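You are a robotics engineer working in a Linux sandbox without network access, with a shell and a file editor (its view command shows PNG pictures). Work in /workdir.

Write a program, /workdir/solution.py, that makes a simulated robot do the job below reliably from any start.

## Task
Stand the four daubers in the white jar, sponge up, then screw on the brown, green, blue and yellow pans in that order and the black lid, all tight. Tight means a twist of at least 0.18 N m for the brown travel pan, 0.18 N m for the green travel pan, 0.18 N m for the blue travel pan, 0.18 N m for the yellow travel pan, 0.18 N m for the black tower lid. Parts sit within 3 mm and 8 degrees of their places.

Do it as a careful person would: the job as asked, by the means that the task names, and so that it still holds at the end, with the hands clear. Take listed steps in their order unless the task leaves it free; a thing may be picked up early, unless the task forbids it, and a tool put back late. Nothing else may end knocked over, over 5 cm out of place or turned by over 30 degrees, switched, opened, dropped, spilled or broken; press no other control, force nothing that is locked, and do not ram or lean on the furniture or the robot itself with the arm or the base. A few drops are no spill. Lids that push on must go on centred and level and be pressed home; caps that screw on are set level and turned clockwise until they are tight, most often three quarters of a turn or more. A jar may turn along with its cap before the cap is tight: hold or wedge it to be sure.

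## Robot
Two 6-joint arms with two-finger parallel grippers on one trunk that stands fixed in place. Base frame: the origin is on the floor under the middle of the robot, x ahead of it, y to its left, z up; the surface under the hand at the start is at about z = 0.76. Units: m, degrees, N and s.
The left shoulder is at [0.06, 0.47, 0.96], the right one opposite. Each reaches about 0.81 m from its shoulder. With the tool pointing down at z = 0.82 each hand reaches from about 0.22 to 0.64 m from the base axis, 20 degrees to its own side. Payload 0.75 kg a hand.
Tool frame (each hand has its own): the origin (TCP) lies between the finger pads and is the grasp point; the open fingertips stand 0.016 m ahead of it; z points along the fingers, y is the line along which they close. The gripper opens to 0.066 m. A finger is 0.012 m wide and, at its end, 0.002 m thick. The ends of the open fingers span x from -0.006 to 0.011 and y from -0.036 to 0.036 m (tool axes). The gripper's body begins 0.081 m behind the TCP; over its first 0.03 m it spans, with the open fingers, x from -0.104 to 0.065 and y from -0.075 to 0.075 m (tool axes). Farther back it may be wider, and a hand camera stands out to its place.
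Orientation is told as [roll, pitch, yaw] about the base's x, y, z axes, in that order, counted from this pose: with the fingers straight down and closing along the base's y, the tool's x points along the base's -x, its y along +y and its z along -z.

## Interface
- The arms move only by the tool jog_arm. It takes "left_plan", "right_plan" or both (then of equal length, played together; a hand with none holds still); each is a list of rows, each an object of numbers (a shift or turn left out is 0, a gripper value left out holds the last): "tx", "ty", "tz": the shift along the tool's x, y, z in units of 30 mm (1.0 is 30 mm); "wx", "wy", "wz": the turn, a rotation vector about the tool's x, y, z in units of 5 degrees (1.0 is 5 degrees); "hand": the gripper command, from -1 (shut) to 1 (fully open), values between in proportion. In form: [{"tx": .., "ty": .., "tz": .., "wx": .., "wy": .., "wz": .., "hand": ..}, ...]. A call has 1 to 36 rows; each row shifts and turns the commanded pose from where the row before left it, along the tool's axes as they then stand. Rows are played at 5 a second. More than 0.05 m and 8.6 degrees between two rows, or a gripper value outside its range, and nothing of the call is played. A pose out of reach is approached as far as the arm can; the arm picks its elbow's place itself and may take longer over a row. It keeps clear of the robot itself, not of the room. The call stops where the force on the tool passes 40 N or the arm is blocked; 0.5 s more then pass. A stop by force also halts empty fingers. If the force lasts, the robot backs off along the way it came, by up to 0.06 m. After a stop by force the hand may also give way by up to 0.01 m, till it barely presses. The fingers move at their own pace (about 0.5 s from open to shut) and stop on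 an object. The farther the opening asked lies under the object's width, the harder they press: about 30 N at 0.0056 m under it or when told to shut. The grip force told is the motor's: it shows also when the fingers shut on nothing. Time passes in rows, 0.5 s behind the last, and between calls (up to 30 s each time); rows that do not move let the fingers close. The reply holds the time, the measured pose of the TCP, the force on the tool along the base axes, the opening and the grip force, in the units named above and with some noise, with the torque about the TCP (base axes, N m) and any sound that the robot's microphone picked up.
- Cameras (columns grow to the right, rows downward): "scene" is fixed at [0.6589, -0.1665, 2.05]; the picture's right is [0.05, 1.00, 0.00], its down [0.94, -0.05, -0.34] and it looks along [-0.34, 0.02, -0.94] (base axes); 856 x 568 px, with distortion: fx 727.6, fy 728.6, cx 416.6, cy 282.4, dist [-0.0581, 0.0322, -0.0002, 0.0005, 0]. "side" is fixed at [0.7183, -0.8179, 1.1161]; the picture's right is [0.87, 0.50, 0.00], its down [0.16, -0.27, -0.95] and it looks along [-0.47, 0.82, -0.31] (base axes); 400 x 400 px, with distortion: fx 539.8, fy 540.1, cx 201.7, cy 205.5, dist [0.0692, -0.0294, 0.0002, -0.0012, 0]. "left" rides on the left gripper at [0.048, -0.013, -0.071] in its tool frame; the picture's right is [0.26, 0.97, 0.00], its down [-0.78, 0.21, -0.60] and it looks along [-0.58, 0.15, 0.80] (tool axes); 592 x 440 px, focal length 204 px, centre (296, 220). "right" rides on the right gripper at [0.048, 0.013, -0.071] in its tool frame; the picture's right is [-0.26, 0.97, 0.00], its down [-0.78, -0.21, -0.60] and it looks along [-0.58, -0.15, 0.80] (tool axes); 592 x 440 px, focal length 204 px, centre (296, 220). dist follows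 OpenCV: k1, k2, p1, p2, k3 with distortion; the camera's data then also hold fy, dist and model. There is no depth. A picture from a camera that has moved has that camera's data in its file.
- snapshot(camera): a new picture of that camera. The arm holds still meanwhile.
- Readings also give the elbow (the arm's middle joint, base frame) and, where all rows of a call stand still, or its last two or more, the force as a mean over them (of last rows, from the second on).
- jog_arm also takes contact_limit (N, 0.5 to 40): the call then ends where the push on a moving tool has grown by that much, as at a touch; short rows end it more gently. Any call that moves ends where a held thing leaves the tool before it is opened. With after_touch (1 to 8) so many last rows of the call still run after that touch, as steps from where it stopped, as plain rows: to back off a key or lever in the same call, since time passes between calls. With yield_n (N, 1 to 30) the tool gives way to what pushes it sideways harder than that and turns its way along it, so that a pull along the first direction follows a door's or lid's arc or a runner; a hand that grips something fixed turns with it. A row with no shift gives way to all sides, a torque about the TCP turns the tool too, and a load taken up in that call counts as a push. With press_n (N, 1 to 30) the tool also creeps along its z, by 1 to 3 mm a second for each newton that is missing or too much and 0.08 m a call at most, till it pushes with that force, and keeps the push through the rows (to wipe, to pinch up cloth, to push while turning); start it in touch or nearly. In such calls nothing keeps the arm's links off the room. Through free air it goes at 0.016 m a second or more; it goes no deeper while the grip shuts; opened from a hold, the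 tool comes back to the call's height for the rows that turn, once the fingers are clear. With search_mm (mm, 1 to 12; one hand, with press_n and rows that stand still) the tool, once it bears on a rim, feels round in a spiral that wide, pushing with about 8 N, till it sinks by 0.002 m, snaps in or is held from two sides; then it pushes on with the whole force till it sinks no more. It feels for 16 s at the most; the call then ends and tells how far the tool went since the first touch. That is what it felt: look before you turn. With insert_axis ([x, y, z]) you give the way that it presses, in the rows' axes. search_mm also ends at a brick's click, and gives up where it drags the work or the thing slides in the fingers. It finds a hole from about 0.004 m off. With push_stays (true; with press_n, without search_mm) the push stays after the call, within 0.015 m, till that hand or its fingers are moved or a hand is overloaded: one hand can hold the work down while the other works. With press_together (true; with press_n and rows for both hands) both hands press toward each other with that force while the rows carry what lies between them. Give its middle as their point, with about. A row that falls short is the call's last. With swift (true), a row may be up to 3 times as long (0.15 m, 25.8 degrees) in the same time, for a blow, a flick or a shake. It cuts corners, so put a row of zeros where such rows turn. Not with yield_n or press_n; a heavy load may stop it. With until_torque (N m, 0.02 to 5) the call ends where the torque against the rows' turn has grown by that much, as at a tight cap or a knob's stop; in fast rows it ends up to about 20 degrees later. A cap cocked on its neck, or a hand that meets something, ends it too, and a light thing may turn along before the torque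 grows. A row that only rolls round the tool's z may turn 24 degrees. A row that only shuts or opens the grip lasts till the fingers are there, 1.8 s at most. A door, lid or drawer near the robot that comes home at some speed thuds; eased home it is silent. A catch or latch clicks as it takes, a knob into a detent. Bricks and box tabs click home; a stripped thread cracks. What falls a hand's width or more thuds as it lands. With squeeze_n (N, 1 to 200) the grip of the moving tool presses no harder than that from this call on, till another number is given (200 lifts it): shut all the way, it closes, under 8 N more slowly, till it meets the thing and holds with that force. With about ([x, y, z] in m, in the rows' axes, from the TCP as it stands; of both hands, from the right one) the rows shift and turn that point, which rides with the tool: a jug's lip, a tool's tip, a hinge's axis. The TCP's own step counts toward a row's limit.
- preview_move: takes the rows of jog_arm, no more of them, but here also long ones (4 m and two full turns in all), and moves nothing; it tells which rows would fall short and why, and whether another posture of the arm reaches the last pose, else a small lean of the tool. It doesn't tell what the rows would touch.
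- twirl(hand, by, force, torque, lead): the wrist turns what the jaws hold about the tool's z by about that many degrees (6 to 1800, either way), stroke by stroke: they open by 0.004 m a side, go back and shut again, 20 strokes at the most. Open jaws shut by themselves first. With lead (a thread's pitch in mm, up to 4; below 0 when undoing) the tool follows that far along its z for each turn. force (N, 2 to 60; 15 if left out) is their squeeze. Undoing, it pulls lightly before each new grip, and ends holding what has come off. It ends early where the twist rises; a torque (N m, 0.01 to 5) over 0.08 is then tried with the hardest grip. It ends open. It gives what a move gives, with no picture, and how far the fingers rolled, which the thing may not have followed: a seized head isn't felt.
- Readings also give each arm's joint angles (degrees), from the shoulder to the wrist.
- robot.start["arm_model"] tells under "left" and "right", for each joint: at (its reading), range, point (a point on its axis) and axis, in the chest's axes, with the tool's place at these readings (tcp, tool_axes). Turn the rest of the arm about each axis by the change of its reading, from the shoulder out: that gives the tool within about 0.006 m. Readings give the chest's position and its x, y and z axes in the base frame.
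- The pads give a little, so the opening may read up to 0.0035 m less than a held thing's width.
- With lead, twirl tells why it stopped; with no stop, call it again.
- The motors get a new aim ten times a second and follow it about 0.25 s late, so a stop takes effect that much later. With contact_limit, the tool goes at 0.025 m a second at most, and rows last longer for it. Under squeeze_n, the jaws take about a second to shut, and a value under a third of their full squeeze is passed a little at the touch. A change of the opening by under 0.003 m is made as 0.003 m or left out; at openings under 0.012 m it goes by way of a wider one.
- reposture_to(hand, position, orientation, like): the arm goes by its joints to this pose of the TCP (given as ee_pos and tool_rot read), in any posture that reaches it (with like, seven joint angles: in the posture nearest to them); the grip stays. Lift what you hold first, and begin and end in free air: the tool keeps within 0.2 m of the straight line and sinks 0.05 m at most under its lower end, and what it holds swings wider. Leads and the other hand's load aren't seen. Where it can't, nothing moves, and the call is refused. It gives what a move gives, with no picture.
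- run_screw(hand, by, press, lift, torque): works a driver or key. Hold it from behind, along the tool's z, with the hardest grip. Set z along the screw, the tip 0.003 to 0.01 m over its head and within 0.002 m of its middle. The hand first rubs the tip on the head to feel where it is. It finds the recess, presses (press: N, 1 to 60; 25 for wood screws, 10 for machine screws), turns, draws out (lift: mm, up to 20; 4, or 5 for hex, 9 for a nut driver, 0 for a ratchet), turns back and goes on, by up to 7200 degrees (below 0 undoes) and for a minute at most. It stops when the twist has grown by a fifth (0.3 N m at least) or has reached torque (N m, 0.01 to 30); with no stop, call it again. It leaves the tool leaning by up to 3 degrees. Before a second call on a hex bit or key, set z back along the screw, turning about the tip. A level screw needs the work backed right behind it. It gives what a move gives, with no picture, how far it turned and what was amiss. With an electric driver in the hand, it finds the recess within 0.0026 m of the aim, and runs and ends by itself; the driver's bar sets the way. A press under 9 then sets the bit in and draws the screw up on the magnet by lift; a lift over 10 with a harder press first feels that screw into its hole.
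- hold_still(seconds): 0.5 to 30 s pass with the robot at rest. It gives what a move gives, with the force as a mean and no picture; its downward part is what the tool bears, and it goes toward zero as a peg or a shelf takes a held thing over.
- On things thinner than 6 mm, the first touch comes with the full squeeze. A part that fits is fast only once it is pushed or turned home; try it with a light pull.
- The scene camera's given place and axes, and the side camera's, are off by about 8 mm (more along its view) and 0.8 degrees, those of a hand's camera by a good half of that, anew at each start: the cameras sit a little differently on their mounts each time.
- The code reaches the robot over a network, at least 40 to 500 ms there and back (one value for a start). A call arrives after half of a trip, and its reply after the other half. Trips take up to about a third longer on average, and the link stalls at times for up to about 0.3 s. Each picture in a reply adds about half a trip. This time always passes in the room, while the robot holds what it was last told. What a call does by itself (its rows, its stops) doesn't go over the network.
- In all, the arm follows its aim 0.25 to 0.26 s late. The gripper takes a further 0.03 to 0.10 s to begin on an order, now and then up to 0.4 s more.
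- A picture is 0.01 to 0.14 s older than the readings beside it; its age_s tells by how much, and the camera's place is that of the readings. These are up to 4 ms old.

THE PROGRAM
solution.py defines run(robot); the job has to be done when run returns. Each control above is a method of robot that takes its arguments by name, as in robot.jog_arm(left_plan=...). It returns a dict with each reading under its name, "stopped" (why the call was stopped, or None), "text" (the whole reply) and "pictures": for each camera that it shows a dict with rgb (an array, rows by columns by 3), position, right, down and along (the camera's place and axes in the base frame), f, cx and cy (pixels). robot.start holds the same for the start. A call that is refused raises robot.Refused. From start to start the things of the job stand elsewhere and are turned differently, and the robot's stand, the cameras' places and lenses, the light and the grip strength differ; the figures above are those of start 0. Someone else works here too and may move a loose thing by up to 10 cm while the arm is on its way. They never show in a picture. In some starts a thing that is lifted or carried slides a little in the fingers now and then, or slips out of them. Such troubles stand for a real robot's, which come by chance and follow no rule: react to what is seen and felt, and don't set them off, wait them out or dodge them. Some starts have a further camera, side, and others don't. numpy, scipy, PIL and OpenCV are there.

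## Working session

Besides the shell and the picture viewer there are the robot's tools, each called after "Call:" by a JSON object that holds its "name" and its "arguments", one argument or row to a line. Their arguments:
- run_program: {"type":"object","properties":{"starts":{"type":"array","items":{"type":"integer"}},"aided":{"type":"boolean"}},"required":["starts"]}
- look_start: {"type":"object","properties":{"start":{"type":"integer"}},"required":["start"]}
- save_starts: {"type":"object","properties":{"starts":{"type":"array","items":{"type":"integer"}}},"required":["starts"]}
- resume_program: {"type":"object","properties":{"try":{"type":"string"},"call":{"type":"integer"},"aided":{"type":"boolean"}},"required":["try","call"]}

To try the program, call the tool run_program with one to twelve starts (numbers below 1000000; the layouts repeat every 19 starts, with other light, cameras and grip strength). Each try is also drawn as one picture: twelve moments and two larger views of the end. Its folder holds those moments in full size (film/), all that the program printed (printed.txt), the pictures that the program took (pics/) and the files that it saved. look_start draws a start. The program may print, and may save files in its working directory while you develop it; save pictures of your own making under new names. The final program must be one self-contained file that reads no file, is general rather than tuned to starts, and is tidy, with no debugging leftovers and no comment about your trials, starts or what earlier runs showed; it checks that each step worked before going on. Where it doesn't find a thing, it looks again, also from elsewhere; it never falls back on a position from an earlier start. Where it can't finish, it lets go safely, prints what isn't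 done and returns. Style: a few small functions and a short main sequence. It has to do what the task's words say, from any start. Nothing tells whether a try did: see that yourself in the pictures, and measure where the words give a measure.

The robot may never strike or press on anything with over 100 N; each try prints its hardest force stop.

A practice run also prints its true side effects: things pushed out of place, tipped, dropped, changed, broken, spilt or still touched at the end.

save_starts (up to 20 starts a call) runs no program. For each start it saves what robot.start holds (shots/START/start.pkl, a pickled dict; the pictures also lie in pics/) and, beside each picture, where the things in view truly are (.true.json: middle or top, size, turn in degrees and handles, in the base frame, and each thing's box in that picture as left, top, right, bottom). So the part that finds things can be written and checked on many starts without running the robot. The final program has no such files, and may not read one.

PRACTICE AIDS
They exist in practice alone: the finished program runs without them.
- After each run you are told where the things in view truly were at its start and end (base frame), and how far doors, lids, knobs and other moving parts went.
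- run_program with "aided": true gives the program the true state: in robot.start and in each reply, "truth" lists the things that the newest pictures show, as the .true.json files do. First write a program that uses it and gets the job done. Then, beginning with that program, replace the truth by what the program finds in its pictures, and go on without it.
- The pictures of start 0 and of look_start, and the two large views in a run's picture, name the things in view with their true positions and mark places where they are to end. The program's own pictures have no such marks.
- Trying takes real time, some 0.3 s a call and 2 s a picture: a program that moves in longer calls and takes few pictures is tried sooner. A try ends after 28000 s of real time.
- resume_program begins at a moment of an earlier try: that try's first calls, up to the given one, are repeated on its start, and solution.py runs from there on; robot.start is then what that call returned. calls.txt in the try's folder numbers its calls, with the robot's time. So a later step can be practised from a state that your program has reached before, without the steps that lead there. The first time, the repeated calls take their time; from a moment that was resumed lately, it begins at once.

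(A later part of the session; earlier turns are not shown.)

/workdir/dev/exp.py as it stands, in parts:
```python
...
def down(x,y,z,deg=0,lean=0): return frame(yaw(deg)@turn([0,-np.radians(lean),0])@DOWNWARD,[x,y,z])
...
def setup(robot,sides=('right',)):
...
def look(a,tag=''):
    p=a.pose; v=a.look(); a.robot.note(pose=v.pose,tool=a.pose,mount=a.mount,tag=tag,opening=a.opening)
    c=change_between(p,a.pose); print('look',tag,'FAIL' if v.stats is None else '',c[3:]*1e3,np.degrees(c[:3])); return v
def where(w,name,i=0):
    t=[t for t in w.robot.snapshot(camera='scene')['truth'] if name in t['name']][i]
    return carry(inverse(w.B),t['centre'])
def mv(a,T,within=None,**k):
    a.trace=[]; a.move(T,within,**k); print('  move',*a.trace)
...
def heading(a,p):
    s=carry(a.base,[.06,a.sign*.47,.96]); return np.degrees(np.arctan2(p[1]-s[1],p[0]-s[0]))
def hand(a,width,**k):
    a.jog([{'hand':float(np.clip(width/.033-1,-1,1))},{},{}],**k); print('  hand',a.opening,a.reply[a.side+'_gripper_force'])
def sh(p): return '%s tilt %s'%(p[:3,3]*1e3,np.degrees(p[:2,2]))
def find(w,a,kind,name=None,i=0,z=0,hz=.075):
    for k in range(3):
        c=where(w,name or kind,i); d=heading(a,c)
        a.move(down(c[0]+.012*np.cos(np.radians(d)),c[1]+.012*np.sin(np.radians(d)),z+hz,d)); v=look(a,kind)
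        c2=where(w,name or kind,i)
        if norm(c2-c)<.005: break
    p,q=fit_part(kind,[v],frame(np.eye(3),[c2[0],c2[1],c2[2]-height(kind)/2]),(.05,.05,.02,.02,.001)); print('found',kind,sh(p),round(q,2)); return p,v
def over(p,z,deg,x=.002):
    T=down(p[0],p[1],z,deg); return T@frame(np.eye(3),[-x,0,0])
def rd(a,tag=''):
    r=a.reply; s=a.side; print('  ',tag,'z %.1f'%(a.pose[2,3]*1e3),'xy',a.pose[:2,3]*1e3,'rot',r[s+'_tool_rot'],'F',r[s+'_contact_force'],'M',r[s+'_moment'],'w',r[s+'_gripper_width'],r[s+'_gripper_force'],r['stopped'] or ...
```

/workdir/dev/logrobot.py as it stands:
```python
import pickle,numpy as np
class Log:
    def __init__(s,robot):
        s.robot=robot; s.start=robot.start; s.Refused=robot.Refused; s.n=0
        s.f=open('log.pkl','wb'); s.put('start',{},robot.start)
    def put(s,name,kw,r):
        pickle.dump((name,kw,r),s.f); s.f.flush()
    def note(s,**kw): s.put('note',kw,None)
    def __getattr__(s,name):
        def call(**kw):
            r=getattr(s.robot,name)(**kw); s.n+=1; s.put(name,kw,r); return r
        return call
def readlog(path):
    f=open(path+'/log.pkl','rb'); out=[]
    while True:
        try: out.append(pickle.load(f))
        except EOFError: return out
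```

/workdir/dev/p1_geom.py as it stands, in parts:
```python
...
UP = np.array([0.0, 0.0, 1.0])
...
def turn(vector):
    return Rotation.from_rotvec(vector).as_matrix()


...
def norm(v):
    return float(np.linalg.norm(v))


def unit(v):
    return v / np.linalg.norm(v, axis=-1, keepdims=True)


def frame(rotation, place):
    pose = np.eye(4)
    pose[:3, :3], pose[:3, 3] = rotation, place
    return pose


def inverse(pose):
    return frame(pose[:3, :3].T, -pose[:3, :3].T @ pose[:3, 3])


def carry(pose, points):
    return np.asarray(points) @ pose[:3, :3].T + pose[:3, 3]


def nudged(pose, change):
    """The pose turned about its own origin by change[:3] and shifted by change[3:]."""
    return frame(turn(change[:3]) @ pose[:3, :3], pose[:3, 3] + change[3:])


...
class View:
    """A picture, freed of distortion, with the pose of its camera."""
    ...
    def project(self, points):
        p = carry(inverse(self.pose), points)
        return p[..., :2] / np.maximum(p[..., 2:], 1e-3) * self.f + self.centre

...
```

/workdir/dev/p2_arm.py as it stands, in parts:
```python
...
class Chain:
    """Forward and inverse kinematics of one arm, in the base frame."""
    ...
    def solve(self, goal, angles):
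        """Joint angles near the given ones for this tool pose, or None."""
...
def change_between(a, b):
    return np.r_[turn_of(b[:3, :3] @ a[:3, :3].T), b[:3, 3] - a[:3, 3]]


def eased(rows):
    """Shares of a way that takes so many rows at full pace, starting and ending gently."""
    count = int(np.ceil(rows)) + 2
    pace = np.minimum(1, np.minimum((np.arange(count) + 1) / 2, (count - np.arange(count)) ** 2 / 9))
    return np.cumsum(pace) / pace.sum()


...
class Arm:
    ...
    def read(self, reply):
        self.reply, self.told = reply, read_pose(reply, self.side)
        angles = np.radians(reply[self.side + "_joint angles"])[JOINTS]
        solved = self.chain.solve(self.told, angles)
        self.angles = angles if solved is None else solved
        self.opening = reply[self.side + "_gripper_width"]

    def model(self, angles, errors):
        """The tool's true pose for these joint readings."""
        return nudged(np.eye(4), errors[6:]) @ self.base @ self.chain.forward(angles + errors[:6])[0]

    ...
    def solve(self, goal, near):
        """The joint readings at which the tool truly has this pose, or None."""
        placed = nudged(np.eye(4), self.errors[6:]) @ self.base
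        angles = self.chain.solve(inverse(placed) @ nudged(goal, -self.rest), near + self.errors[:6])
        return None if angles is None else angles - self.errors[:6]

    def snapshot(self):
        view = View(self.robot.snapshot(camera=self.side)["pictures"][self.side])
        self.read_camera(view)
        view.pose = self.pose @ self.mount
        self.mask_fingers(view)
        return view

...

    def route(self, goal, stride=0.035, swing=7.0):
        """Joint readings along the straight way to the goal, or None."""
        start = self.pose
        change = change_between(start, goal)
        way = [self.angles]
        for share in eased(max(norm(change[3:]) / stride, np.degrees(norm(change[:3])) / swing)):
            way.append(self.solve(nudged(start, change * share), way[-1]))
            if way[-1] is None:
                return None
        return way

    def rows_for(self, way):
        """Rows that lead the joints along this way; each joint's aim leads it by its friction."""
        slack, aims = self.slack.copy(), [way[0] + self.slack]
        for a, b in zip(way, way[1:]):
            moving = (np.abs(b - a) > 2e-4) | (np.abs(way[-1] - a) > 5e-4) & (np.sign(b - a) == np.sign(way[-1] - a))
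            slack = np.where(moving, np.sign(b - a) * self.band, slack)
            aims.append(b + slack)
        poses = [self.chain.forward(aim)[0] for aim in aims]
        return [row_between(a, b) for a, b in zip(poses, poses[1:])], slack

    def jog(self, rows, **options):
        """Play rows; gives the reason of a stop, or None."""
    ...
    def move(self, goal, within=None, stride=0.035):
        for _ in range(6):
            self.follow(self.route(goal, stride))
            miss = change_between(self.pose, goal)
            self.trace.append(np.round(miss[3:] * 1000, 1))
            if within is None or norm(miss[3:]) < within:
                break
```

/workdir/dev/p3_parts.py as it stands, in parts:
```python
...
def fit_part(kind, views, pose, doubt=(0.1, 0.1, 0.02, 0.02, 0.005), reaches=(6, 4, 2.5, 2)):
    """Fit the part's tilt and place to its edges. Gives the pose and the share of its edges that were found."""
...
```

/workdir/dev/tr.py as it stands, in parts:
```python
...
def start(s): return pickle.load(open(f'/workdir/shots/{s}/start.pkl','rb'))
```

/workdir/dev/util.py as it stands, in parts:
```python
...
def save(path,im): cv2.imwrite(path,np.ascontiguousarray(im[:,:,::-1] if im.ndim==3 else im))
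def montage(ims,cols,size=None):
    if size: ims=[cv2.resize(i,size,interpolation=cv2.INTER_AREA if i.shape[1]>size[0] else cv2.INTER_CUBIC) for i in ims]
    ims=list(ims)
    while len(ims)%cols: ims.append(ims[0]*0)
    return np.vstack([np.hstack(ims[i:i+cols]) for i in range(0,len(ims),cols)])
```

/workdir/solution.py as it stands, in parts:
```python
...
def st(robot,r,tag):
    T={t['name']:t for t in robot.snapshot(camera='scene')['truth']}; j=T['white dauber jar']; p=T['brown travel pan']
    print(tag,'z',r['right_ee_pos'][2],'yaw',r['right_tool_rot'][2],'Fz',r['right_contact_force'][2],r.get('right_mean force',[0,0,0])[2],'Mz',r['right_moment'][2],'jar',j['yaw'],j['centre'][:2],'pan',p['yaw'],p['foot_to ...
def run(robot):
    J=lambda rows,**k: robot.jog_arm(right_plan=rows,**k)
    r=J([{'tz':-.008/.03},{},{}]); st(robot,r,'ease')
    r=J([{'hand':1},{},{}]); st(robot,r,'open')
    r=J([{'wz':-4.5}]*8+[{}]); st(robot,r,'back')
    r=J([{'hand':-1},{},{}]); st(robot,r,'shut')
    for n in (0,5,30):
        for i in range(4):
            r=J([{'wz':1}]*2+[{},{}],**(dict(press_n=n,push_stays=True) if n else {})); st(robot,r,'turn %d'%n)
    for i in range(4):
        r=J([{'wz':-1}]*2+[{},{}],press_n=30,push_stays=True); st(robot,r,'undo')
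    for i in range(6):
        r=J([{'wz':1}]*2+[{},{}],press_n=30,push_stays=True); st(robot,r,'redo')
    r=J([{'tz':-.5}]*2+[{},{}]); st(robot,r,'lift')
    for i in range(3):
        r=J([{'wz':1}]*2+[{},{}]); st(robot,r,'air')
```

```bash
cd /workdir; head -12 runs/012_start1/printed.txt
```

```text
ease z 0.8145 yaw -75.5 Fz 4.2 5.02 Mz 0.02 jar 90.0 [0.394, -0.111] pan -118.0 [0.796, 0.815] rel 208.0 
open z 0.8136 yaw -75.7 Fz 1.3 1.36 Mz 0.04 jar 90.0 [0.394, -0.111] pan -118.0 [0.796, 0.815] rel 208.0 
back z 0.8129 yaw 103.7 Fz 0.7 0 Mz -0.06 jar 90.0 [0.394, -0.111] pan -118.0 [0.796, 0.815] rel 208.0 
shut z 0.8129 yaw 104.1 Fz 0.9 1.79 Mz 0.03 jar 90.0 [0.391, -0.113] pan -118.0 [0.796, 0.815] rel 208.0 
turn 0 z 0.8128 yaw 94.6 Fz 3.4 2.96 Mz 0.04 jar 81.0 [0.392, -0.112] pan -127.0 [0.796, 0.815] rel 208.0 
turn 0 z 0.8128 yaw 84.4 Fz 4.1 3.9 Mz 0.02 jar 71.0 [0.392, -0.113] pan -137.0 [0.796, 0.815] rel 208.0 
turn 0 z 0.8128 yaw 74.7 Fz 4.4 4.38 Mz 0.14 jar 61.0 [0.393, -0.113] pan -147.0 [0.796, 0.815] rel 208.0 
turn 0 z 0.8129 yaw 64.7 Fz 2.7 4.22 Mz 0.07 jar 51.0 [0.393, -0.113] pan -157.0 [0.796, 0.815] rel 208.0 
turn 5 z 0.813 yaw 54.7 Fz 8.6 8.87 Mz 0.14 jar 41.0 [0.394, -0.112] pan -167.0 [0.796, 0.815] rel 208.0 
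turn 5 z 0.8127 yaw 44.6 Fz 6.5 5.38 Mz 0.07 jar 31.0 [0.394, -0.111] pan -177.0 [0.796, 0.815] rel 208.0 
turn 5 z 0.8129 yaw 34.6 Fz 7.7 7.86 Mz 0.09 jar 21.0 [0.394, -0.111] pan 173.0 [0.796, 0.815] rel 208.0 
turn 5 z 0.813 yaw 24.7 Fz 6.8 7.44 Mz 0.05 jar 11.0 [0.393, -0.111] pan 163.0 [0.796, 0.815] rel 208.0 
```

```bash
cd /workdir; python3 - <<'E'
s=open('solution.py').read()
a=s.index("    r=J([{'tz':-.008")
s=s[:a]+'''    st(robot,robot.start,'start')
    r=J([{'tz':-.008/.03},{},{}]); st(robot,r,'ease')
    r=J([{'hand':1},{},{}]); st(robot,r,'open')
    r=J([{'wz':-4.5}]*6+[{}]); st(robot,r,'back')
    r=J([{'hand':-1},{},{}]); st(robot,r,'shut')
    for i in range(3):
        r=J([{'wz':1}]*2+[{},{}]); st(robot,r,'turn0')
    for i in range(16):
        r=J([{'wz':1}]*2+[{},{}],press_n=12,push_stays=True); st(robot,r,'turn12')
    for i in range(4):
        r=J([{'wz':-1}]*2+[{},{}],press_n=12,push_stays=True); st(robot,r,'undo')
'''
open('solution.py','w').write(s)
E
```

```text
(no output)
```

Call:
{"name": "resume_program", "arguments": {
  "try": "010_start1",
  "call": 53,
  "aided": true
}}

```text
start 1: the program ran to its end; ended at 134 s after 55 calls; force stops 0; side effects: tower jar is still touched; tower brown is still touched; picture: runs/013_start1/film.png
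truly, at the start (base frame, m): white dauber jar middle [0.393, -0.112, 0.783], turned 97.0 degrees; dauber middle [0.454, -0.057, 0.78], turned 176.0 degrees; dauber middle [0.425, -0.22, 0.78], turned 116.0 degrees; dauber middle [0.329, 0.005, 0.78], turned -98.0 degrees; dauber middle [0.524, -0.056, 0.774], turned -7.0 degrees; brown travel pan middle [0.302, -0.242, 0.775], turned -2.0 degrees; green travel pan middle [0.355, 0.13, 0.775], turned -60.0 degrees; blue travel pan middle [0.485, -0.145, 0.775], turned 173.0 degrees; yellow travel pan middle [0.469, 0.013, 0.775], turned 14.0 degrees; black tower lid middle [0.421, -0.302, 0.773], turned 116.0 degrees; grey project board middle [0.386, -0.09, 0.763], turned -91.0 degrees
truly, at the end (base frame, m): white dauber jar middle [0.399, -0.109, 0.783], turned -56.0 degrees; dauber middle [0.454, -0.057, 0.78], turned 176.0 degrees; dauber middle [0.425, -0.22, 0.78], turned 116.0 degrees; dauber middle [0.329, 0.005, 0.78], turned -98.0 degrees; dauber middle [0.524, -0.056, 0.774], turned -7.0 degrees; brown travel pan middle [0.399, -0.109, 0.806], turned -163.0 degrees; green travel pan middle [0.355, 0.13, 0.775], turned -60.0 degrees; blue travel pan middle [0.485, -0.145, 0.775], turned 173.0 degrees; yellow travel pan middle [0.469, 0.013, 0.775], turned 14.0 degrees; black tower lid middle [0.421, -0.302, 0.773], turned 116.0 degrees; grey project board middle [0.386, -0.09, 0.763], turned -91.0 degrees; fine red paintbrush middle [0.624, -0.041, 0.768], turned -33.0 degrees; glass craft mat middle [0.74, -0.033, 0.762], turned -90.0 degrees; landscape card middle [0.748, -0.088, 0.767], turned -136.0 degrees; red rubber stamp strip middle [0.727, -0.294, 0.762], turned -99.0 degrees; cloud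 stencil pack middle [0.722, -0.274, 0.764], turned -81.0 degrees
97, 0.816] rel 107.0 
turn0 z 0.8121 yaw 154.8 Fz 2.7 1.48 Mz 0.05 jar 85.0 [0.392, -0.114] pan -22.0 [0.797, 0.816] rel 107.0 
turn0 z 0.8121 yaw 144.9 Fz 1.9 1.97 Mz 0.01 jar 75.0 [0.392, -0.113] pan -32.0 [0.797, 0.816] rel 107.0 
turn0 z 0.8122 yaw 134.6 Fz 2.5 2.41 Mz 0.08 jar 65.0 [0.392, -0.113] pan -42.0 [0.797, 0.816] rel 107.0 
turn12 z 0.8117 yaw 124.6 Fz 15.3 13.65 Mz 0.13 jar 55.0 [0.396, -0.112] pan -52.0 [0.797, 0.816] rel 107.0 
turn12 z 0.8115 yaw 114.8 Fz 11.6 10.82 Mz 0.11 jar 45.0 [0.397, -0.112] pan -62.0 [0.797, 0.816] rel 107.0 
turn12 z 0.8115 yaw 104.3 Fz 12.2 11.66 Mz 0.15 jar 35.0 [0.397, -0.112] pan -72.0 [0.797, 0.816] rel 107.0 
turn12 z 0.8112 yaw 94.6 Fz 13.4 12.48 Mz 0.15 jar 25.0 [0.398, -0.111] pan -82.0 [0.797, 0.816] rel 107.0 
turn12 z 0.8113 yaw 84.7 Fz 11.5 12.13 Mz 0.16 jar 15.0 [0.398, -0.11] pan -92.0 [0.797, 0.816] rel 107.0 
turn12 z 0.8112 yaw 74.6 Fz 10.9 11.47 Mz 0.14 jar 5.0 [0.398, -0.11] pan -102.0 [0.797, 0.816] rel 107.0 
turn12 z 0.811 yaw 64.6 Fz 13.6 13.22 Mz 0.11 jar -5.0 [0.398, -0.109] pan -112.0 [0.797, 0.816] rel 107.0 
turn12 z 0.811 yaw 54.9 Fz 11.5 12.35 Mz 0.17 jar -14.0 [0.398, -0.109] pan -121.0 [0.797, 0.816] rel 107.0 
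turn12 z 0.811 yaw 44.6 Fz 13.2 13.03 Mz 0.14 jar -24.0 [0.399, -0.109] pan -132.0 [0.797, 0.816] rel 108.0 
turn12 z 0.8109 yaw 34.9 Fz 12.4 13.01 Mz 0.17 jar -34.0 [0.399, -0.109] pan -141.0 [0.797, 0.816] rel 107.0 
turn12 z 0.8107 yaw 24.6 Fz 12.9 12.32 Mz 0.14 jar -44.0 [0.399, -0.109] pan -152.0 [0.797, 0.816] rel 108.0 
turn12 z 0.8106 yaw 14.8 Fz 13.7 12.63 Mz 0.18 jar -54.0 [0.399, -0.109] pan -161.0 [0.797, 0.816] rel 107.0 
turn12 z 0.8105 yaw 4.7 Fz 12.3 12.06 Mz 0.16 jar -64.0 [0.399, -0.109] pan -172.0 [0.797, 0.816] rel 108.0 
turn12 z 0.8103 yaw -5.2 Fz 13.5 13.6 Mz 0.17 jar -74.0 [0.4, -0.11] pan 179.0 [0.797, 0.816] rel 107.0 
turn12 z 0.8102 yaw -15.4 Fz 12.9 12.93 Mz 0.18 jar -84.0 [0.4, -0.11] pan 168.0 [0.797, 0.816] rel 108.0 
turn12 z 0.8102 yaw -25.5 Fz 12.9 12.89 Mz 0.15 jar -94.0 [0.4, -0.11] pan 158.0 [0.797, 0.816] rel 108.0 
undo z 0.8102 yaw -16.4 Fz 13.0 13.07 Mz -0.14 jar -85.0 [0.399, -0.11] pan 168.0 [0.797, 0.816] rel 107.0 
undo z 0.8101 yaw -6.7 Fz 13.2 13.11 Mz -0.16 jar -76.0 [0.399, -0.11] pan 177.0 [0.797, 0.816] rel 107.0 
undo z 0.81 yaw 3.5 Fz 13.4 12.93 Mz -0.1 jar -66.0 [0.399, -0.109] pan -173.0 [0.797, 0.816] rel 107.0 
undo z 0.81 yaw 13.3 Fz 13.4 13.37 Mz -0.12 jar -56.0 [0.399, -0.109] pan -163.0 [0.797, 0.816] rel 107.0
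```

```bash
cd /workdir; head -10 runs/013_start1/printed.txt
```

```text
start z 0.8153 yaw 29.7 Fz 12.0 0 Mz 0.09 jar 94.0 [0.395, -0.11] pan -12.0 [0.796, 0.816] rel 106.0 
ease z 0.8154 yaw 29.7 Fz 4.9 6.11 Mz 0.04 jar 94.0 [0.394, -0.111] pan -13.0 [0.797, 0.816] rel 107.0 
open z 0.8145 yaw 29.4 Fz 1.8 1.87 Mz 0.01 jar 94.0 [0.394, -0.111] pan -13.0 [0.797, 0.816] rel 107.0 
back z 0.8123 yaw 163.9 Fz 1.0 0 Mz -0.02 jar 94.0 [0.394, -0.111] pan -13.0 [0.797, 0.816] rel 107.0 
shut z 0.812 yaw 164.1 Fz 2.8 1.39 Mz 0.02 jar 94.0 [0.393, -0.113] pan -13.0 [0.797, 0.816] rel 107.0 
turn0 z 0.8121 yaw 154.8 Fz 2.7 1.48 Mz 0.05 jar 85.0 [0.392, -0.114] pan -22.0 [0.797, 0.816] rel 107.0 
turn0 z 0.8121 yaw 144.9 Fz 1.9 1.97 Mz 0.01 jar 75.0 [0.392, -0.113] pan -32.0 [0.797, 0.816] rel 107.0 
turn0 z 0.8122 yaw 134.6 Fz 2.5 2.41 Mz 0.08 jar 65.0 [0.392, -0.113] pan -42.0 [0.797, 0.816] rel 107.0 
turn12 z 0.8117 yaw 124.6 Fz 15.3 13.65 Mz 0.13 jar 55.0 [0.396, -0.112] pan -52.0 [0.797, 0.816] rel 107.0 
turn12 z 0.8115 yaw 114.8 Fz 11.6 10.82 Mz 0.11 jar 45.0 [0.397, -0.112] pan -62.0 [0.797, 0.816] rel 107.0 
```

```bash
cd /workdir; python3 - <<'E'
s=open('solution.py').read()
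a=s.index("    st(robot,robot.start,'start')")
s=s[:a]+'''    r=J([{'tz':-.008/.03},{},{}])
    r=J([{'hand':1},{},{}])
    r=J([{'wz':-4.5,'tz':-.001/.03}]*10+[{}]); st(robot,r,'back')
    r=J([{'hand':-1},{},{}]); st(robot,r,'shut')
    for i in range(2):
        r=J([{'wz':1}]*2+[{},{}]); st(robot,r,'turn0')
    for i in range(16):
        r=J([{'wz':1}]*2+[{},{}],press_n=12,push_stays=True); st(robot,r,'turn12')
    for i in range(4):
        r=J([{'wz':1}]*2+[{},{}],press_n=20,push_stays=True); st(robot,r,'turn20')
    for i in range(3):
        r=J([{'wz':-1}]*2+[{},{}],press_n=20,push_stays=True); st(robot,r,'undo')
'''
open('solution.py','w').write(s)
E
```

```text
(no output)
```

Call:
{"name": "resume_program", "arguments": {
  "try": "010_start1",
  "call": 67,
  "aided": true
}}

```text
start 1: the program ran to its end; ended at 151 s after 56 calls; force stops 0; side effects: tower jar is still touched; tower brown is still touched; picture: runs/014_start1/film.png
truly, at the start (base frame, m): white dauber jar middle [0.393, -0.112, 0.783], turned 97.0 degrees; dauber middle [0.454, -0.057, 0.78], turned 176.0 degrees; dauber middle [0.425, -0.22, 0.78], turned 116.0 degrees; dauber middle [0.329, 0.005, 0.78], turned -98.0 degrees; dauber middle [0.524, -0.056, 0.774], turned -7.0 degrees; brown travel pan middle [0.302, -0.242, 0.775], turned -2.0 degrees; green travel pan middle [0.355, 0.13, 0.775], turned -60.0 degrees; blue travel pan middle [0.485, -0.145, 0.775], turned 173.0 degrees; yellow travel pan middle [0.469, 0.013, 0.775], turned 14.0 degrees; black tower lid middle [0.421, -0.302, 0.773], turned 116.0 degrees; grey project board middle [0.386, -0.09, 0.763], turned -91.0 degrees
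truly, at the end (base frame, m): white dauber jar middle [0.411, -0.113, 0.783], turned -79.0 degrees; dauber middle [0.454, -0.057, 0.78], turned 176.0 degrees; dauber middle [0.425, -0.219, 0.78], turned 116.0 degrees; dauber middle [0.329, 0.006, 0.78], turned -98.0 degrees; dauber middle [0.524, -0.056, 0.774], turned -7.0 degrees; brown travel pan middle [0.411, -0.113, 0.805], turned 71.0 degrees; green travel pan middle [0.355, 0.13, 0.775], turned -60.0 degrees; blue travel pan middle [0.485, -0.145, 0.775], turned 173.0 degrees; yellow travel pan middle [0.469, 0.013, 0.775], turned 14.0 degrees; black tower lid middle [0.421, -0.301, 0.773], turned 116.0 degrees; grey project board middle [0.386, -0.09, 0.763], turned -91.0 degrees; fine red paintbrush middle [0.624, -0.041, 0.768], turned -33.0 degrees; glass craft mat middle [0.74, -0.033, 0.762], turned -90.0 degrees; landscape card middle [0.748, -0.088, 0.767], turned -136.0 degrees; red rubber stamp strip middle [0.727, -0.294, 0.762], turned -99.0 degrees; cloud stencil pack middle [0.722, -0.274, 0.764], turned -81.0 degrees
6] rel 208.0 
turn12 z 0.8133 yaw 119.6 Fz 10.4 7.34 Mz 0.09 jar 70.0 [0.39, -0.106] pan -139.0 [0.796, 0.815] rel 209.0 
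turn12 z 0.8132 yaw 109.6 Fz 13.4 12.82 Mz 0.13 jar 63.0 [0.393, -0.104] pan -149.0 [0.796, 0.815] rel 212.0 
turn12 z 0.8131 yaw 99.7 Fz 12.4 12.19 Mz 0.13 jar 56.0 [0.395, -0.103] pan -159.0 [0.796, 0.815] rel 215.0 
turn12 z 0.8127 yaw 89.5 Fz 12.0 12.42 Mz 0.14 jar 49.0 [0.397, -0.102] pan -169.0 [0.796, 0.815] rel 218.0 
turn12 z 0.8126 yaw 79.3 Fz 13.7 13.35 Mz 0.08 jar 43.0 [0.398, -0.102] pan -179.0 [0.796, 0.815] rel 222.0 
turn12 z 0.8127 yaw 69.4 Fz 14.6 12.81 Mz 0.07 jar 38.0 [0.4, -0.102] pan 171.0 [0.795, 0.815] rel 227.0 
turn12 z 0.8127 yaw 59.6 Fz 12.1 11.83 Mz 0.11 jar 31.0 [0.401, -0.102] pan 161.0 [0.795, 0.815] rel 230.0 
turn12 z 0.8126 yaw 49.5 Fz 12.7 12.92 Mz 0.1 jar 21.0 [0.403, -0.103] pan 151.0 [0.795, 0.815] rel 230.0 
turn12 z 0.8126 yaw 39.7 Fz 12.0 11.88 Mz 0.1 jar 11.0 [0.405, -0.104] pan 141.0 [0.795, 0.815] rel 230.0 
turn12 z 0.8127 yaw 29.6 Fz 12.9 12.96 Mz 0.13 jar 1.0 [0.406, -0.105] pan 131.0 [0.795, 0.815] rel 230.0 
turn12 z 0.8125 yaw 19.8 Fz 14.6 13.33 Mz 0.09 jar -9.0 [0.408, -0.106] pan 121.0 [0.795, 0.815] rel 230.0 
turn12 z 0.8127 yaw 9.8 Fz 12.8 12.95 Mz 0.15 jar -19.0 [0.409, -0.108] pan 111.0 [0.795, 0.815] rel 230.0 
turn12 z 0.8127 yaw -0.4 Fz 14.3 12.2 Mz 0.17 jar -29.0 [0.409, -0.111] pan 101.0 [0.795, 0.815] rel 230.0 
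turn12 z 0.8126 yaw -10.4 Fz 12.7 12.14 Mz 0.14 jar -39.0 [0.41, -0.113] pan 91.0 [0.795, 0.815] rel 230.0 
turn12 z 0.8129 yaw -20.5 Fz 12.5 13.0 Mz 0.15 jar -49.0 [0.411, -0.115] pan 81.0 [0.795, 0.816] rel 230.0 
turn12 z 0.8125 yaw -30.6 Fz 13.2 11.84 Mz 0.15 jar -59.0 [0.41, -0.118] pan 71.0 [0.795, 0.815] rel 230.0 
turn20 z 0.8116 yaw -40.9 Fz 19.7 17.76 Mz 0.1 jar -66.0 [0.41, -0.118] pan 63.0 [0.795, 0.815] rel 231.0 
turn20 z 0.8115 yaw -50.2 Fz 21.2 20.05 Mz 0.13 jar -74.0 [0.409, -0.116] pan 55.0 [0.795, 0.815] rel 231.0 
turn20 z 0.8113 yaw -60.4 Fz 21.3 20.78 Mz 0.12 jar -83.0 [0.408, -0.116] pan 46.0 [0.795, 0.815] rel 231.0 
turn20 z 0.8099 yaw -70.0 Fz 20.1 19.83 Mz 0.21 jar -94.0 [0.406, -0.117] pan 41.0 [0.795, 0.815] rel 225.0 
undo z 0.8095 yaw -61.1 Fz 21.4 20.88 Mz -0.08 jar -90.0 [0.408, -0.116] pan 50.0 [0.795, 0.815] rel 220.0 
undo z 0.8094 yaw -50.9 Fz 21.7 21.28 Mz -0.07 jar -86.0 [0.409, -0.115] pan 61.0 [0.795, 0.815] rel 213.0 
undo z 0.8091 yaw -41.1 Fz 20.7 20.36 Mz -0.05 jar -79.0 [0.411, -0.113] pan 71.0 [0.795, 0.815] rel 210.0
```

```bash
cd /workdir; head -6 runs/014_start1/printed.txt
```

```text
back z 0.8136 yaw 149.2 Fz -2.2 0 Mz -0.03 jar 102.0 [0.386, -0.109] pan -106.0 [0.796, 0.815] rel 208.0 
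shut z 0.8143 yaw 149.2 Fz -0.6 -0.5 Mz 0.02 jar 100.0 [0.383, -0.115] pan -107.0 [0.796, 0.816] rel 207.0 
turn0 z 0.8146 yaw 139.8 Fz 0.3 0.29 Mz 0.04 jar 91.0 [0.383, -0.113] pan -117.0 [0.796, 0.816] rel 208.0 
turn0 z 0.8148 yaw 129.5 Fz 0.7 0.2 Mz 0.02 jar 81.0 [0.385, -0.112] pan -127.0 [0.796, 0.816] rel 208.0 
turn12 z 0.8133 yaw 119.6 Fz 10.4 7.34 Mz 0.09 jar 70.0 [0.39, -0.106] pan -139.0 [0.796, 0.815] rel 209.0 
turn12 z 0.8132 yaw 109.6 Fz 13.4 12.82 Mz 0.13 jar 63.0 [0.393, -0.104] pan -149.0 [0.796, 0.815] rel 212.0 
```

```bash
cd /workdir; cat > solution.py <<'E'
import sys; sys.path.insert(0,'/workdir/dev')
from exp import *
def lookat(eye,target,up=UP):
    z=unit(np.array(target)-eye); x=unit(np.cross(z,up)); return frame(np.c_[x,np.cross(z,x),z],eye)
def run(robot):
    w=setup(robot,('left','right')); L,R=w.arms['left'],w.arms['right']
    L.move(down(0,.2,.14,-70)); look(L)
    R.move(down(-.02,-.14,.09,80,25)); look(R)
    for yawL,z in [(0,.03),(-45,.03),(-90,.03),(-135,.03),(-180,.03),(45,.03)]:
        L.move(down(0,.12,.05,yawL)); v=R.snapshot(); w.robot.note(pose=v.pose,other=L.pose,tag='grip')
        v=w.robot.snapshot(camera='scene'); w.robot.note(pose=w.scene.pose,other=L.pose,tag='scene')
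E
```

```text
(no output)
```

Call:
{"name": "run_program", "arguments": {
  "starts": [0],
  "aided": true
}}

```text
start 0: the program ran to its end; ended at 81 s after 41 calls; force stops 0; side effects: none; picture: runs/015_start0/film.png
truly, at the start (base frame, m): white dauber jar middle [0.312, -0.082, 0.783], turned -116.0 degrees; dauber middle [0.27, -0.209, 0.78], turned -97.0 degrees; dauber middle [0.473, 0.045, 0.774], turned -143.0 degrees; dauber middle [0.367, -0.216, 0.78], turned -169.0 degrees; dauber middle [0.307, 0.074, 0.78], turned -167.0 degrees; brown travel pan middle [0.419, -0.317, 0.775], turned -124.0 degrees; green travel pan middle [0.435, -0.154, 0.775], turned -65.0 degrees; blue travel pan middle [0.267, -0.309, 0.775], turned -112.0 degrees; yellow travel pan middle [0.273, 0.015, 0.775], turned 79.0 degrees; black tower lid middle [0.337, -0.422, 0.773], turned -137.0 degrees; grey project board middle [0.353, -0.159, 0.763], turned -89.0 degrees; fine red paintbrush middle [0.574, -0.141, 0.768], turned -33.0 degrees
truly, at the end (base frame, m): white dauber jar middle [0.317, -0.15, 0.783], turned -118.0 degrees; dauber middle [0.27, -0.209, 0.78], turned -97.0 degrees; dauber middle [0.473, 0.045, 0.774], turned -143.0 degrees; dauber middle [0.367, -0.216, 0.78], turned -169.0 degrees; dauber middle [0.307, 0.074, 0.78], turned -167.0 degrees; brown travel pan middle [0.419, -0.317, 0.775], turned -124.0 degrees; green travel pan middle [0.435, -0.154, 0.775], turned -65.0 degrees; blue travel pan middle [0.267, -0.309, 0.775], turned -112.0 degrees; yellow travel pan middle [0.273, 0.015, 0.775], turned 79.0 degrees; black tower lid middle [0.337, -0.422, 0.773], turned -137.0 degrees; grey project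 board middle [0.353, -0.159, 0.763], turned -89.0 degrees; fine red paintbrush middle [0.574, -0.141, 0.768], turned -33.0 degrees; glass craft mat middle [0.69, -0.133, 0.762], turned -90.0 degrees; red rubber stamp strip middle [0.677, -0.394, 0.762], turned -99.0 degrees; cloud stencil pack middle [0.672, -0.374, 0.764], turned -81.0 degrees; empty cellophane sleeve middle [0.642, 0.199, 0.76], its own corners [[0.569, 0.224, 0.76], [0.589, 0.142, 0.761], [0.715, 0.173, 0.762], [0.695, 0.256, 0.762]], 100% lying open
mount [-6.1  0.1  3.2]
True (np.float32(0.19124225), np.float32(0.12535113)) [24.7 11.1 -2.8]
True (np.float32(0.17941177), np.float32(0.12077451)) [0.2 0.2 0.6]
True (np.float32(0.125), np.float32(0.0700046)) [ 0.2  0.  -0. ]
mount [-5.  -3.7  0.6]
True (np.float32(0.16694877), np.float32(0.14853926)) [21.6 11.  -1.5]
True (np.float32(0.20851296), np.float32(0.15491831)) [ 0.3 -0.8  0.1]
True (np.float32(0.085965335), np.float32(0.06606321)) [ 0.1  0.6 -0.1]
look   [0.8 0.5 0.4] [-0.1  0.1  0. ]
look   [ 0.4 -0.8  0.2] [0.3 0.2 0. ]
```

```bash
cd /workdir/dev; cat > t18.py <<'E'
from p3_parts import *; from logrobot import readlog; from util import *
L=readlog('../runs/015_start0'); ims=[]; S=[]
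for n,kw,r in L:
    if n=='snapshot': last=r
    if n=='note' and kw['tag'] in('grip','scene'):
        v=View(list(last['pictures'].values())[0]); v.pose=kw['pose']; T=kw['other']
        m=v.project(carry(T,[0,0,-.09])); s=.17*v.f/((inverse(v.pose)@T)[2,3]-.03); size=420; k=size/2/s; sg=-1 if kw['tag']=='grip' else 1
        M=np.array([[sg*k,0,size/2-sg*k*m[0]],[0,sg*k,size/2-sg*k*m[1]]])
        im=np.clip((cv2.warpAffine(v.rgb,M,(size,size),flags=cv2.INTER_CUBIC)/255).clip(0)**.55*290,0,255).astype(np.uint8)
        B=np.array([[-.104,-.075,-.081],[.065,-.075,-.081],[.065,.075,-.081],[-.104,.075,-.081]])
        cv2.polylines(im,[np.round(v.project(carry(T,B))@M[:,:2].T+M[:,2]).astype(np.int32)],True,(255,0,0),1)
        cv2.line(im,*[tuple(np.round(v.project(carry(T,p))@M[:,:2].T+M[:,2]).astype(int)) for p in ([0,0,-.081],[.065,0,-.081])],(0,255,0))
        (ims if kw['tag']=='grip' else S).append(im)
save('/tmp/a.png',montage(ims+S,4))
E
python3 t18.py
```

```text
(no output)
```

View /tmp/a.png

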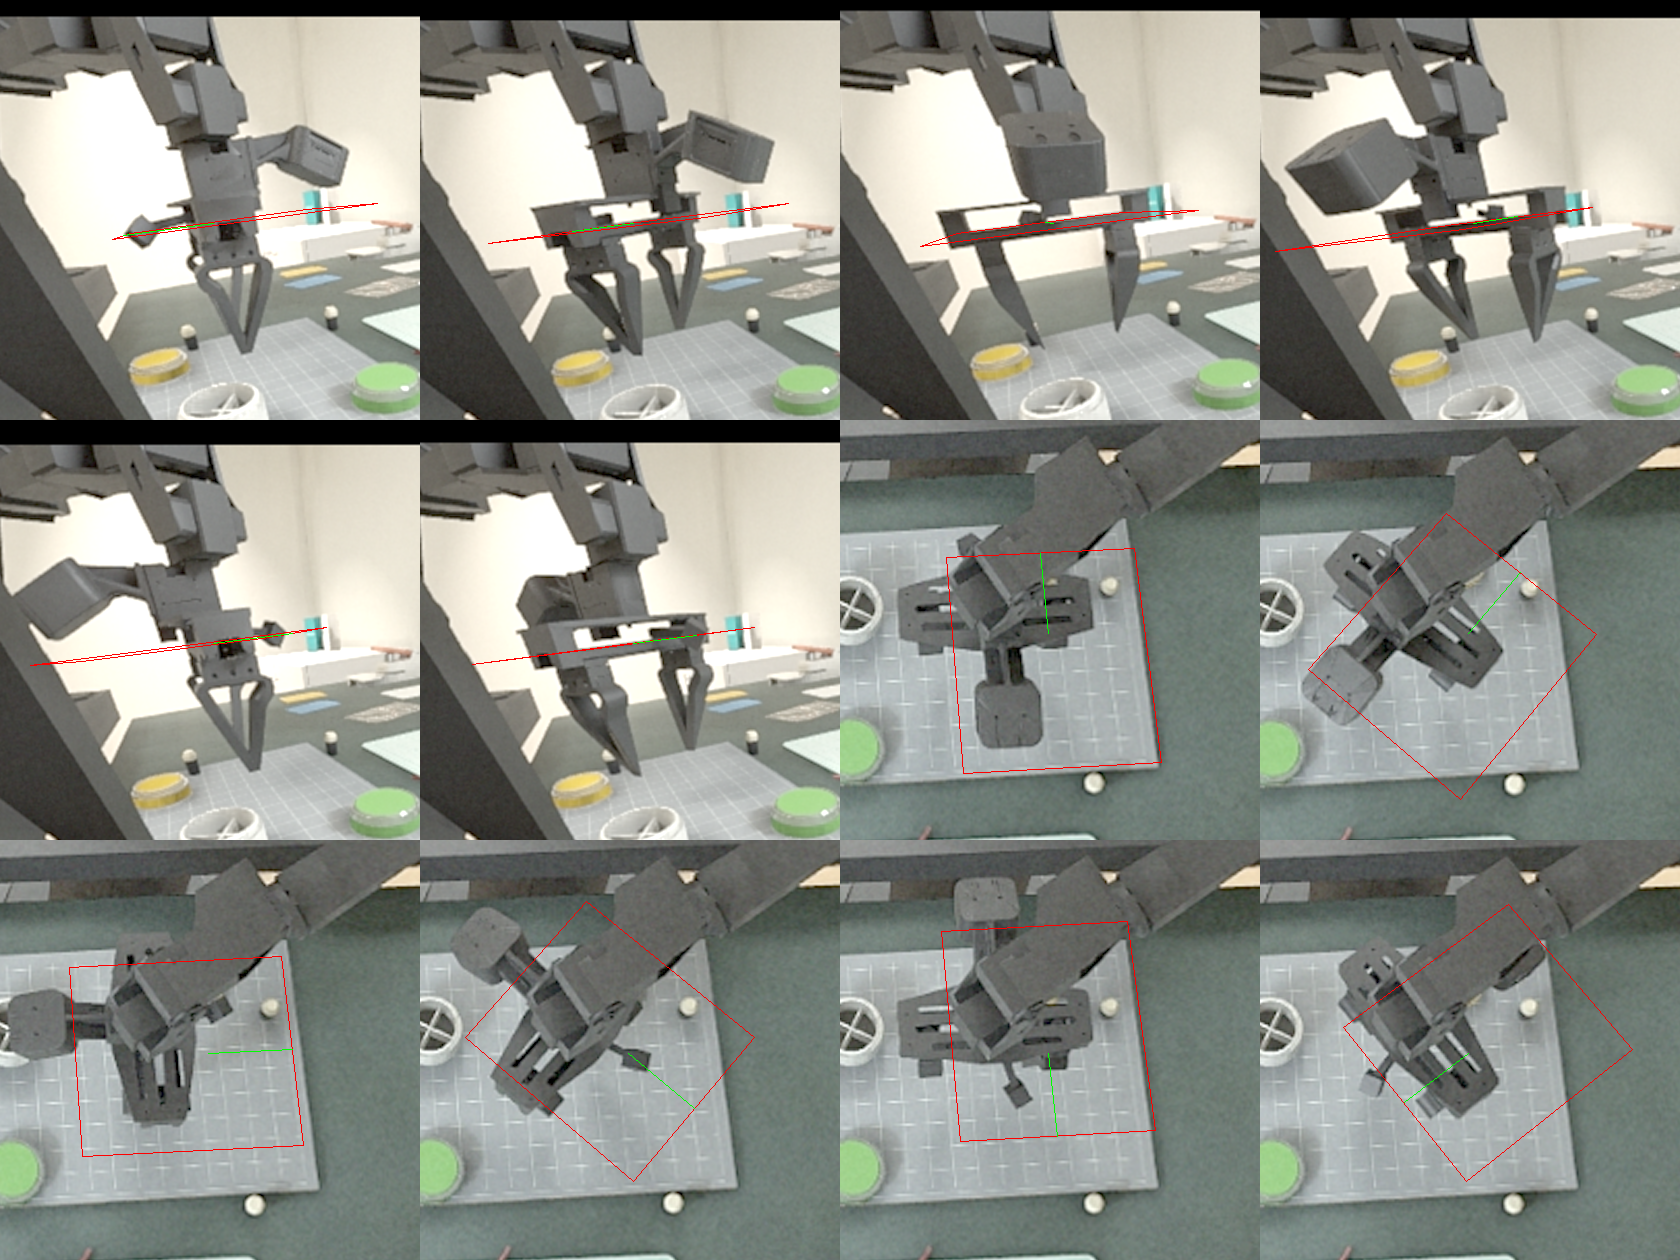

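```bash
cd /workdir/dev; cat > t19.py <<'E'
from exp import *; from tr import *
from scipy.spatial import cKDTree
s=start(1); ch={h:Chain(s['arm_model'][h],np.array(s['chest position'])) for h in('left','right')}
print(np.degrees(ch['right'].limits).tolist())
def box(lo,hi,step=.008):
    g=np.meshgrid(*[np.linspace(a,b,int(abs(b-a)/step)+2) for a,b in zip(lo,hi)],indexing='ij'); return np.stack(g,-1).reshape(-1,3)
def cloud(sgn):
    d=box([-.021,-.021,-.023],[.021,.021,0])@turn([0,np.radians(25),0]).T+[-.0825,0,-.105]
    return np.vstack([d,box([-.022,-.075,-.1],[.028,.075,-.07]),box([-.022,-.025,-.2],[.028,.025,-.1]),box([-.07,-.012,-.145],[-.02,.012,-.125]),box([.04,sgn*.001,-.087],[.065,sgn*.026,-.062])]+
      [box([-.02,s*.035,-.07],[.025,s*.06,-.03]) for s in(1,-1)])
CL,CR=cloud(-1),cloud(1)
def pose(p,az,lean,up,tip=.008): return down(*p,az+180*up,-lean if up else lean)@frame(np.eye(3),[-.003,0,-tip])
def ik(h,T):
    sg=1 if h=='left' else -1; best=None
    for roll in (0,2,-2):
        q=ch[h].solve(T,np.r_[np.radians([50,20,70,0,60]),roll])
        if q is None: continue
        q=(q+np.pi)%(2*np.pi)-np.pi
        if q[4]<0: q[3:]=[q[3]+np.pi,-q[4],q[5]+np.pi]; q=(q+np.pi)%(2*np.pi)-np.pi
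        return np.degrees(q).round()
if __name__=='__main__':
  for lh,lt,up in [(45,45,1),(45,40,1),(50,35,1),(55,55,0)]:
    out=[]
    for rel in range(90,271,15):
        A=carry(pose([0,0,.018],0,lh,0),CL); B=carry(pose([0,0,.039],rel,lt,up),CR)
        out.append(cKDTree(A).query(B)[0].min()*1e3)
    print(lh,lt,up,np.round(out),'low',A[:,2].min()*1e3,B[:,2].min()*1e3)
  for site in [(.36,-.05),(.40,-.1),(.33,-.1),(.40,0)]:
    print(site)
    for az in (-50,-70,-90,-110): print('  L',az,ik('left',pose([*site,.784],az,45,0)))
    for az in (50,70,90,110,130,150): print('  R',az,ik('right',pose([*site,.805],az,45,1)))
E
python3 t19.py
```

```text
[[-175.0, 175.0], [-104.0, 70.0], [2.0, 178.0], [-175.0, 175.0], [-105.00000000000001, 126.0], [-175.0, 175.0]]
45 45 1 [ 1.  1.  1.  1.  7. 19. 27. 19.  7.  1.  1.  1.  1.] low 23.65685424949237 38.71189144612596
45 40 1 [ 0.  1.  2.  2.  7. 17. 19. 16.  7.  2.  2.  1.  0.] low 23.65685424949237 51.57221791647575
50 35 1 [ 1.  0.  2.  2. 10. 19. 21. 17. 10.  2.  2.  0.  1.] low 15.500377204681106 56.935519646907636
55 55 0 [ 0.  1.  2.  3. 15. 28. 42. 28. 15.  3.  2.  1.  0.] low 7.3629237986557285 28.36292379865573
(0.36, -0.05)
  L -50 [ 63.  42.  93. -82.   9.  92.]
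  L -70 [ 57.  42.  93.  82.   9. -92.]
  L -90 [ 51.  45.  86.  69.  28. -96.]
  L -110 [  48.   51.   73.   57.   48. -100.]
  R 50 [  56.   28.  116. -156.   11.  -20.]
  R 70 [ 48.  29. 115. 114.  17.  49.]
  R 90 [ 42.  33. 107.  81.  32.  63.]
  R 110 [39. 38. 96. 62. 49. 64.]
  R 130 [38. 46. 80. 50. 67. 62.]
  R 150 [39. 56. 60. 41. 85. 57.]
(0.4, -0.1)
  L -50 [ 62.  52.  72. -35.  14.  43.]
  L -70 [ 56.  52.  72.  39.  16. -48.]
  L -90 [ 51.  56.  63.  51.  34. -76.]
  L -110 [ 48.  66.  42.  48.  57. -84.]
  R 50 [ 46.  27. 120. 167.  12.  10.]
  R 70 [ 39.  29. 116. 103.  22.  53.]
  R 90 [ 33.  33. 107.  75.  38.  61.]
  R 110 [30. 39. 94. 59. 55. 61.]
  R 130 [30. 47. 78. 47. 72. 58.]
  R 150 [32. 56. 59. 39. 90. 53.]
(0.33, -0.1)
  L -50 [ 69.  47.  82. -61.  15.  74.]
  L -70 [ 63.  46.  84.  43.   7. -48.]
  L -90 [ 58.  49.  79.  62.  26. -83.]
  L -110 [ 54.  55.  65.  55.  46. -91.]
  R 50 [  56.   22.  130. -166.   17.   -9.]
  R 70 [ 46.  23. 128. 129.  21.  32.]
  R 90 [ 39.  26. 121.  90.  33.  50.]
  R 110 [ 36.  32. 110.  67.  48.  54.]
  R 130 [35. 38. 96. 52. 63. 53.]
  R 150 [37. 45. 81. 41. 79. 49.]
(0.4, 0)
  L -50 [  55.   39.   99. -126.    5.  130.]
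  L -70 [  49.   40.   97.   90.   15. -105.]
  L -90 [  44.   44.   89.   70.   33. -103.]
  L -110 [  41.   50.   75.   57.   52. -105.]
  R 50 [  56.   36.  100. -110.    4.  -67.]
  R 70 [49. 37. 98. 84. 15. 80.]
  R 90 [43. 41. 90. 68. 34. 79.]
  R 110 [40. 48. 76. 56. 53. 76.]
  R 130 [39. 58. 55. 47. 74. 73.]
  R 150 None
```

```bash
cd /workdir/dev; python3 - <<'E'
s=open('p2_arm.py').read()
a=s.index('    def route('); b=s.index('    def rows_for(')
s=s[:a]+'''    def posture(self, goal):
        """Joint readings for this pose with the wrist bent downward and each joint well in its range, or None."""
        angles = self.solve(goal, self.angles)
        if angles is None:
            angles = self.solve(goal, np.radians([50, 20, 70, 0, 70, 0]))
        if angles is None:
            return None
        if angles[4] < 0:
            angles = angles * [1, 1, 1, 1, -1, 1] + [0, 0, 0, np.pi, 0, np.pi]
        angles = (angles + np.pi) % (2 * np.pi) - np.pi
        return angles

    def route(self, goal, stride=0.035, swing=7.0, end=None):
        """Joint readings along the straight way to the goal, or None."""
        start, end = self.pose, self.posture(goal) if end is None else end
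        if end is None:
            return None
        shift, sweep = goal[:3, 3] - start[:3, 3], np.degrees(np.abs(end - self.angles))
        bend = max(np.degrees(norm(change_between(start, goal)[:3])), sweep[3:].max())
        way = [self.angles]
        for share in eased(max(norm(shift) / stride, bend / swing)):
            angles = self.angles + share * (end - self.angles)
            rotation = turn(self.rest[:3]) @ self.model(angles, self.errors)[:3, :3]
            way.append(self.solve(frame(rotation, start[:3, 3] + share * shift), angles))
            if way[-1] is None:
                return None
        return way

'''+s[b:]
open('p2_arm.py','w').write(s)
E
cat >> exp.py <<'E'
def rel(w,top,low='jar'):
    T=w.robot.snapshot(camera='scene')['truth']; T2=w.robot.snapshot(camera='left')['truth'] 
    g=lambda n:([t for t in T+T2 if n in t['name']] or [None])[0]
    j,p=g(low),g(top)
    if j and p: print('      rel',(j['yaw']-p['yaw'])%360,'low',j['yaw'],j['tilt'],carry(inverse(w.B),j['centre'])*1e3,'top',p['yaw'],p['tilt'],carry(inverse(w.B),p['centre'])*1e3)
def spin(a,deg,per=7.,**k):
    n=int(np.ceil(abs(deg)/per)); return a.jog([{'wz':deg/n/5}]*n+[{},{}],about=[.003,0,0],**k)
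E
cat > ../solution.py <<'E'
import sys,pickle; sys.path.insert(0,'/workdir/dev')
from exp import *
def run(robot):
    w=setup(robot,('left','right')); a,b=w.arms['right'],w.arms['left']
    jar,v=find(w,a,'jar',hz=.09)
    p,v=find(w,a,'brown'); d=heading(a,p[:3,3])
    mv(a,over(p[:3,3],.045,d,.003),.0015); mv(a,over(p[:3,3],.028,d,.003)); mv(a,over(p[:3,3],.0215,d,.003)); rd(a)
    hand(a,0); z0=a.pose[2,3]
    mv(a,over(p[:3,3],.07,d)); v=look(a,'held'); hp,q=fit_part('brown',[v],nudged(p,np.r_[0,0,0,0,0,a.pose[2,3]-z0])); held=inverse(a.pose)@hp; print('held',sh(held),q)
    d=heading(a,jar[:3,3])+150
    c=where(w,'jar'); u=np.array([np.cos(np.radians(d)),np.sin(np.radians(d)),0])
    mv(a,over(c+u*.045,.11,d)); v=look(a,'jar held'); c=where(w,'jar')
    jar,q=fit_part('jar',[v],frame(np.eye(3),[c[0],c[1],0]),(.01,.01,.02,.02,.0003)); print('jar',sh(jar),q)
    def tool(z):
        R=down(0,0,0,d)[:3,:3]; ax=R@held[:3,2]; R=turn(np.cross(ax,UP))@R
        return frame(R,np.r_[jar[:2,3],z]-R@held[:3,3])
    mv(a,tool(.06),.001); look(a,'above'); mv(a,tool(.045)); mv(a,tool(.037)); print(sh(a.pose@held))
    a.jog([{}]*8,press_n=8,push_stays=True); rd(a,'press'); print(sh(a.pose@held)); rel(w,'brown')
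    for i in range(5):
        spin(a,60,press_n=8,push_stays=True); rd(a,'turn'); rel(w,'brown')
    d=70; mv(a,nudged(a.pose,np.r_[0,0,0,0,0,.03])); rd(a,'lift'); rel(w,'brown')
    mv(a,tool(.085),.002); look(a,'up'); rel(w,'brown')
    c=carry(a.pose@held,[0,0,-.018]); print(c)
    def B(back): return down(*c,-90,75)@frame(np.eye(3),[-.003,0,-.008-back])
    mv(b,down(c[0],c[1]+.2,.2,-90)); print(np.degrees(b.posture(B(.07))))
    mv(b,nudged(B(.09),np.r_[0,0,0,0,0,.05])); rd(b); look(b,'far'); mv(b,B(.06),.002); rd(b); look(b,'near'); 
    mv(b,B(.0),.002); rd(b); look(b,'at'); hand(b,0); rd(b); rd(a); print('calls',w.robot.n)
    for i in range(22):
        spin(a,5); r=a.reply; print('Mz',r['right_moment'][2],r['left_moment'][2],'yaw',r['right_tool_rot'][2],r['left_tool_rot'],r['stopped'],[l for l in r['text'].split('\n') if 'sound' in l or 'hear' in l],end=''); rel(w,'brown')
E
```

```text
(no output)
```

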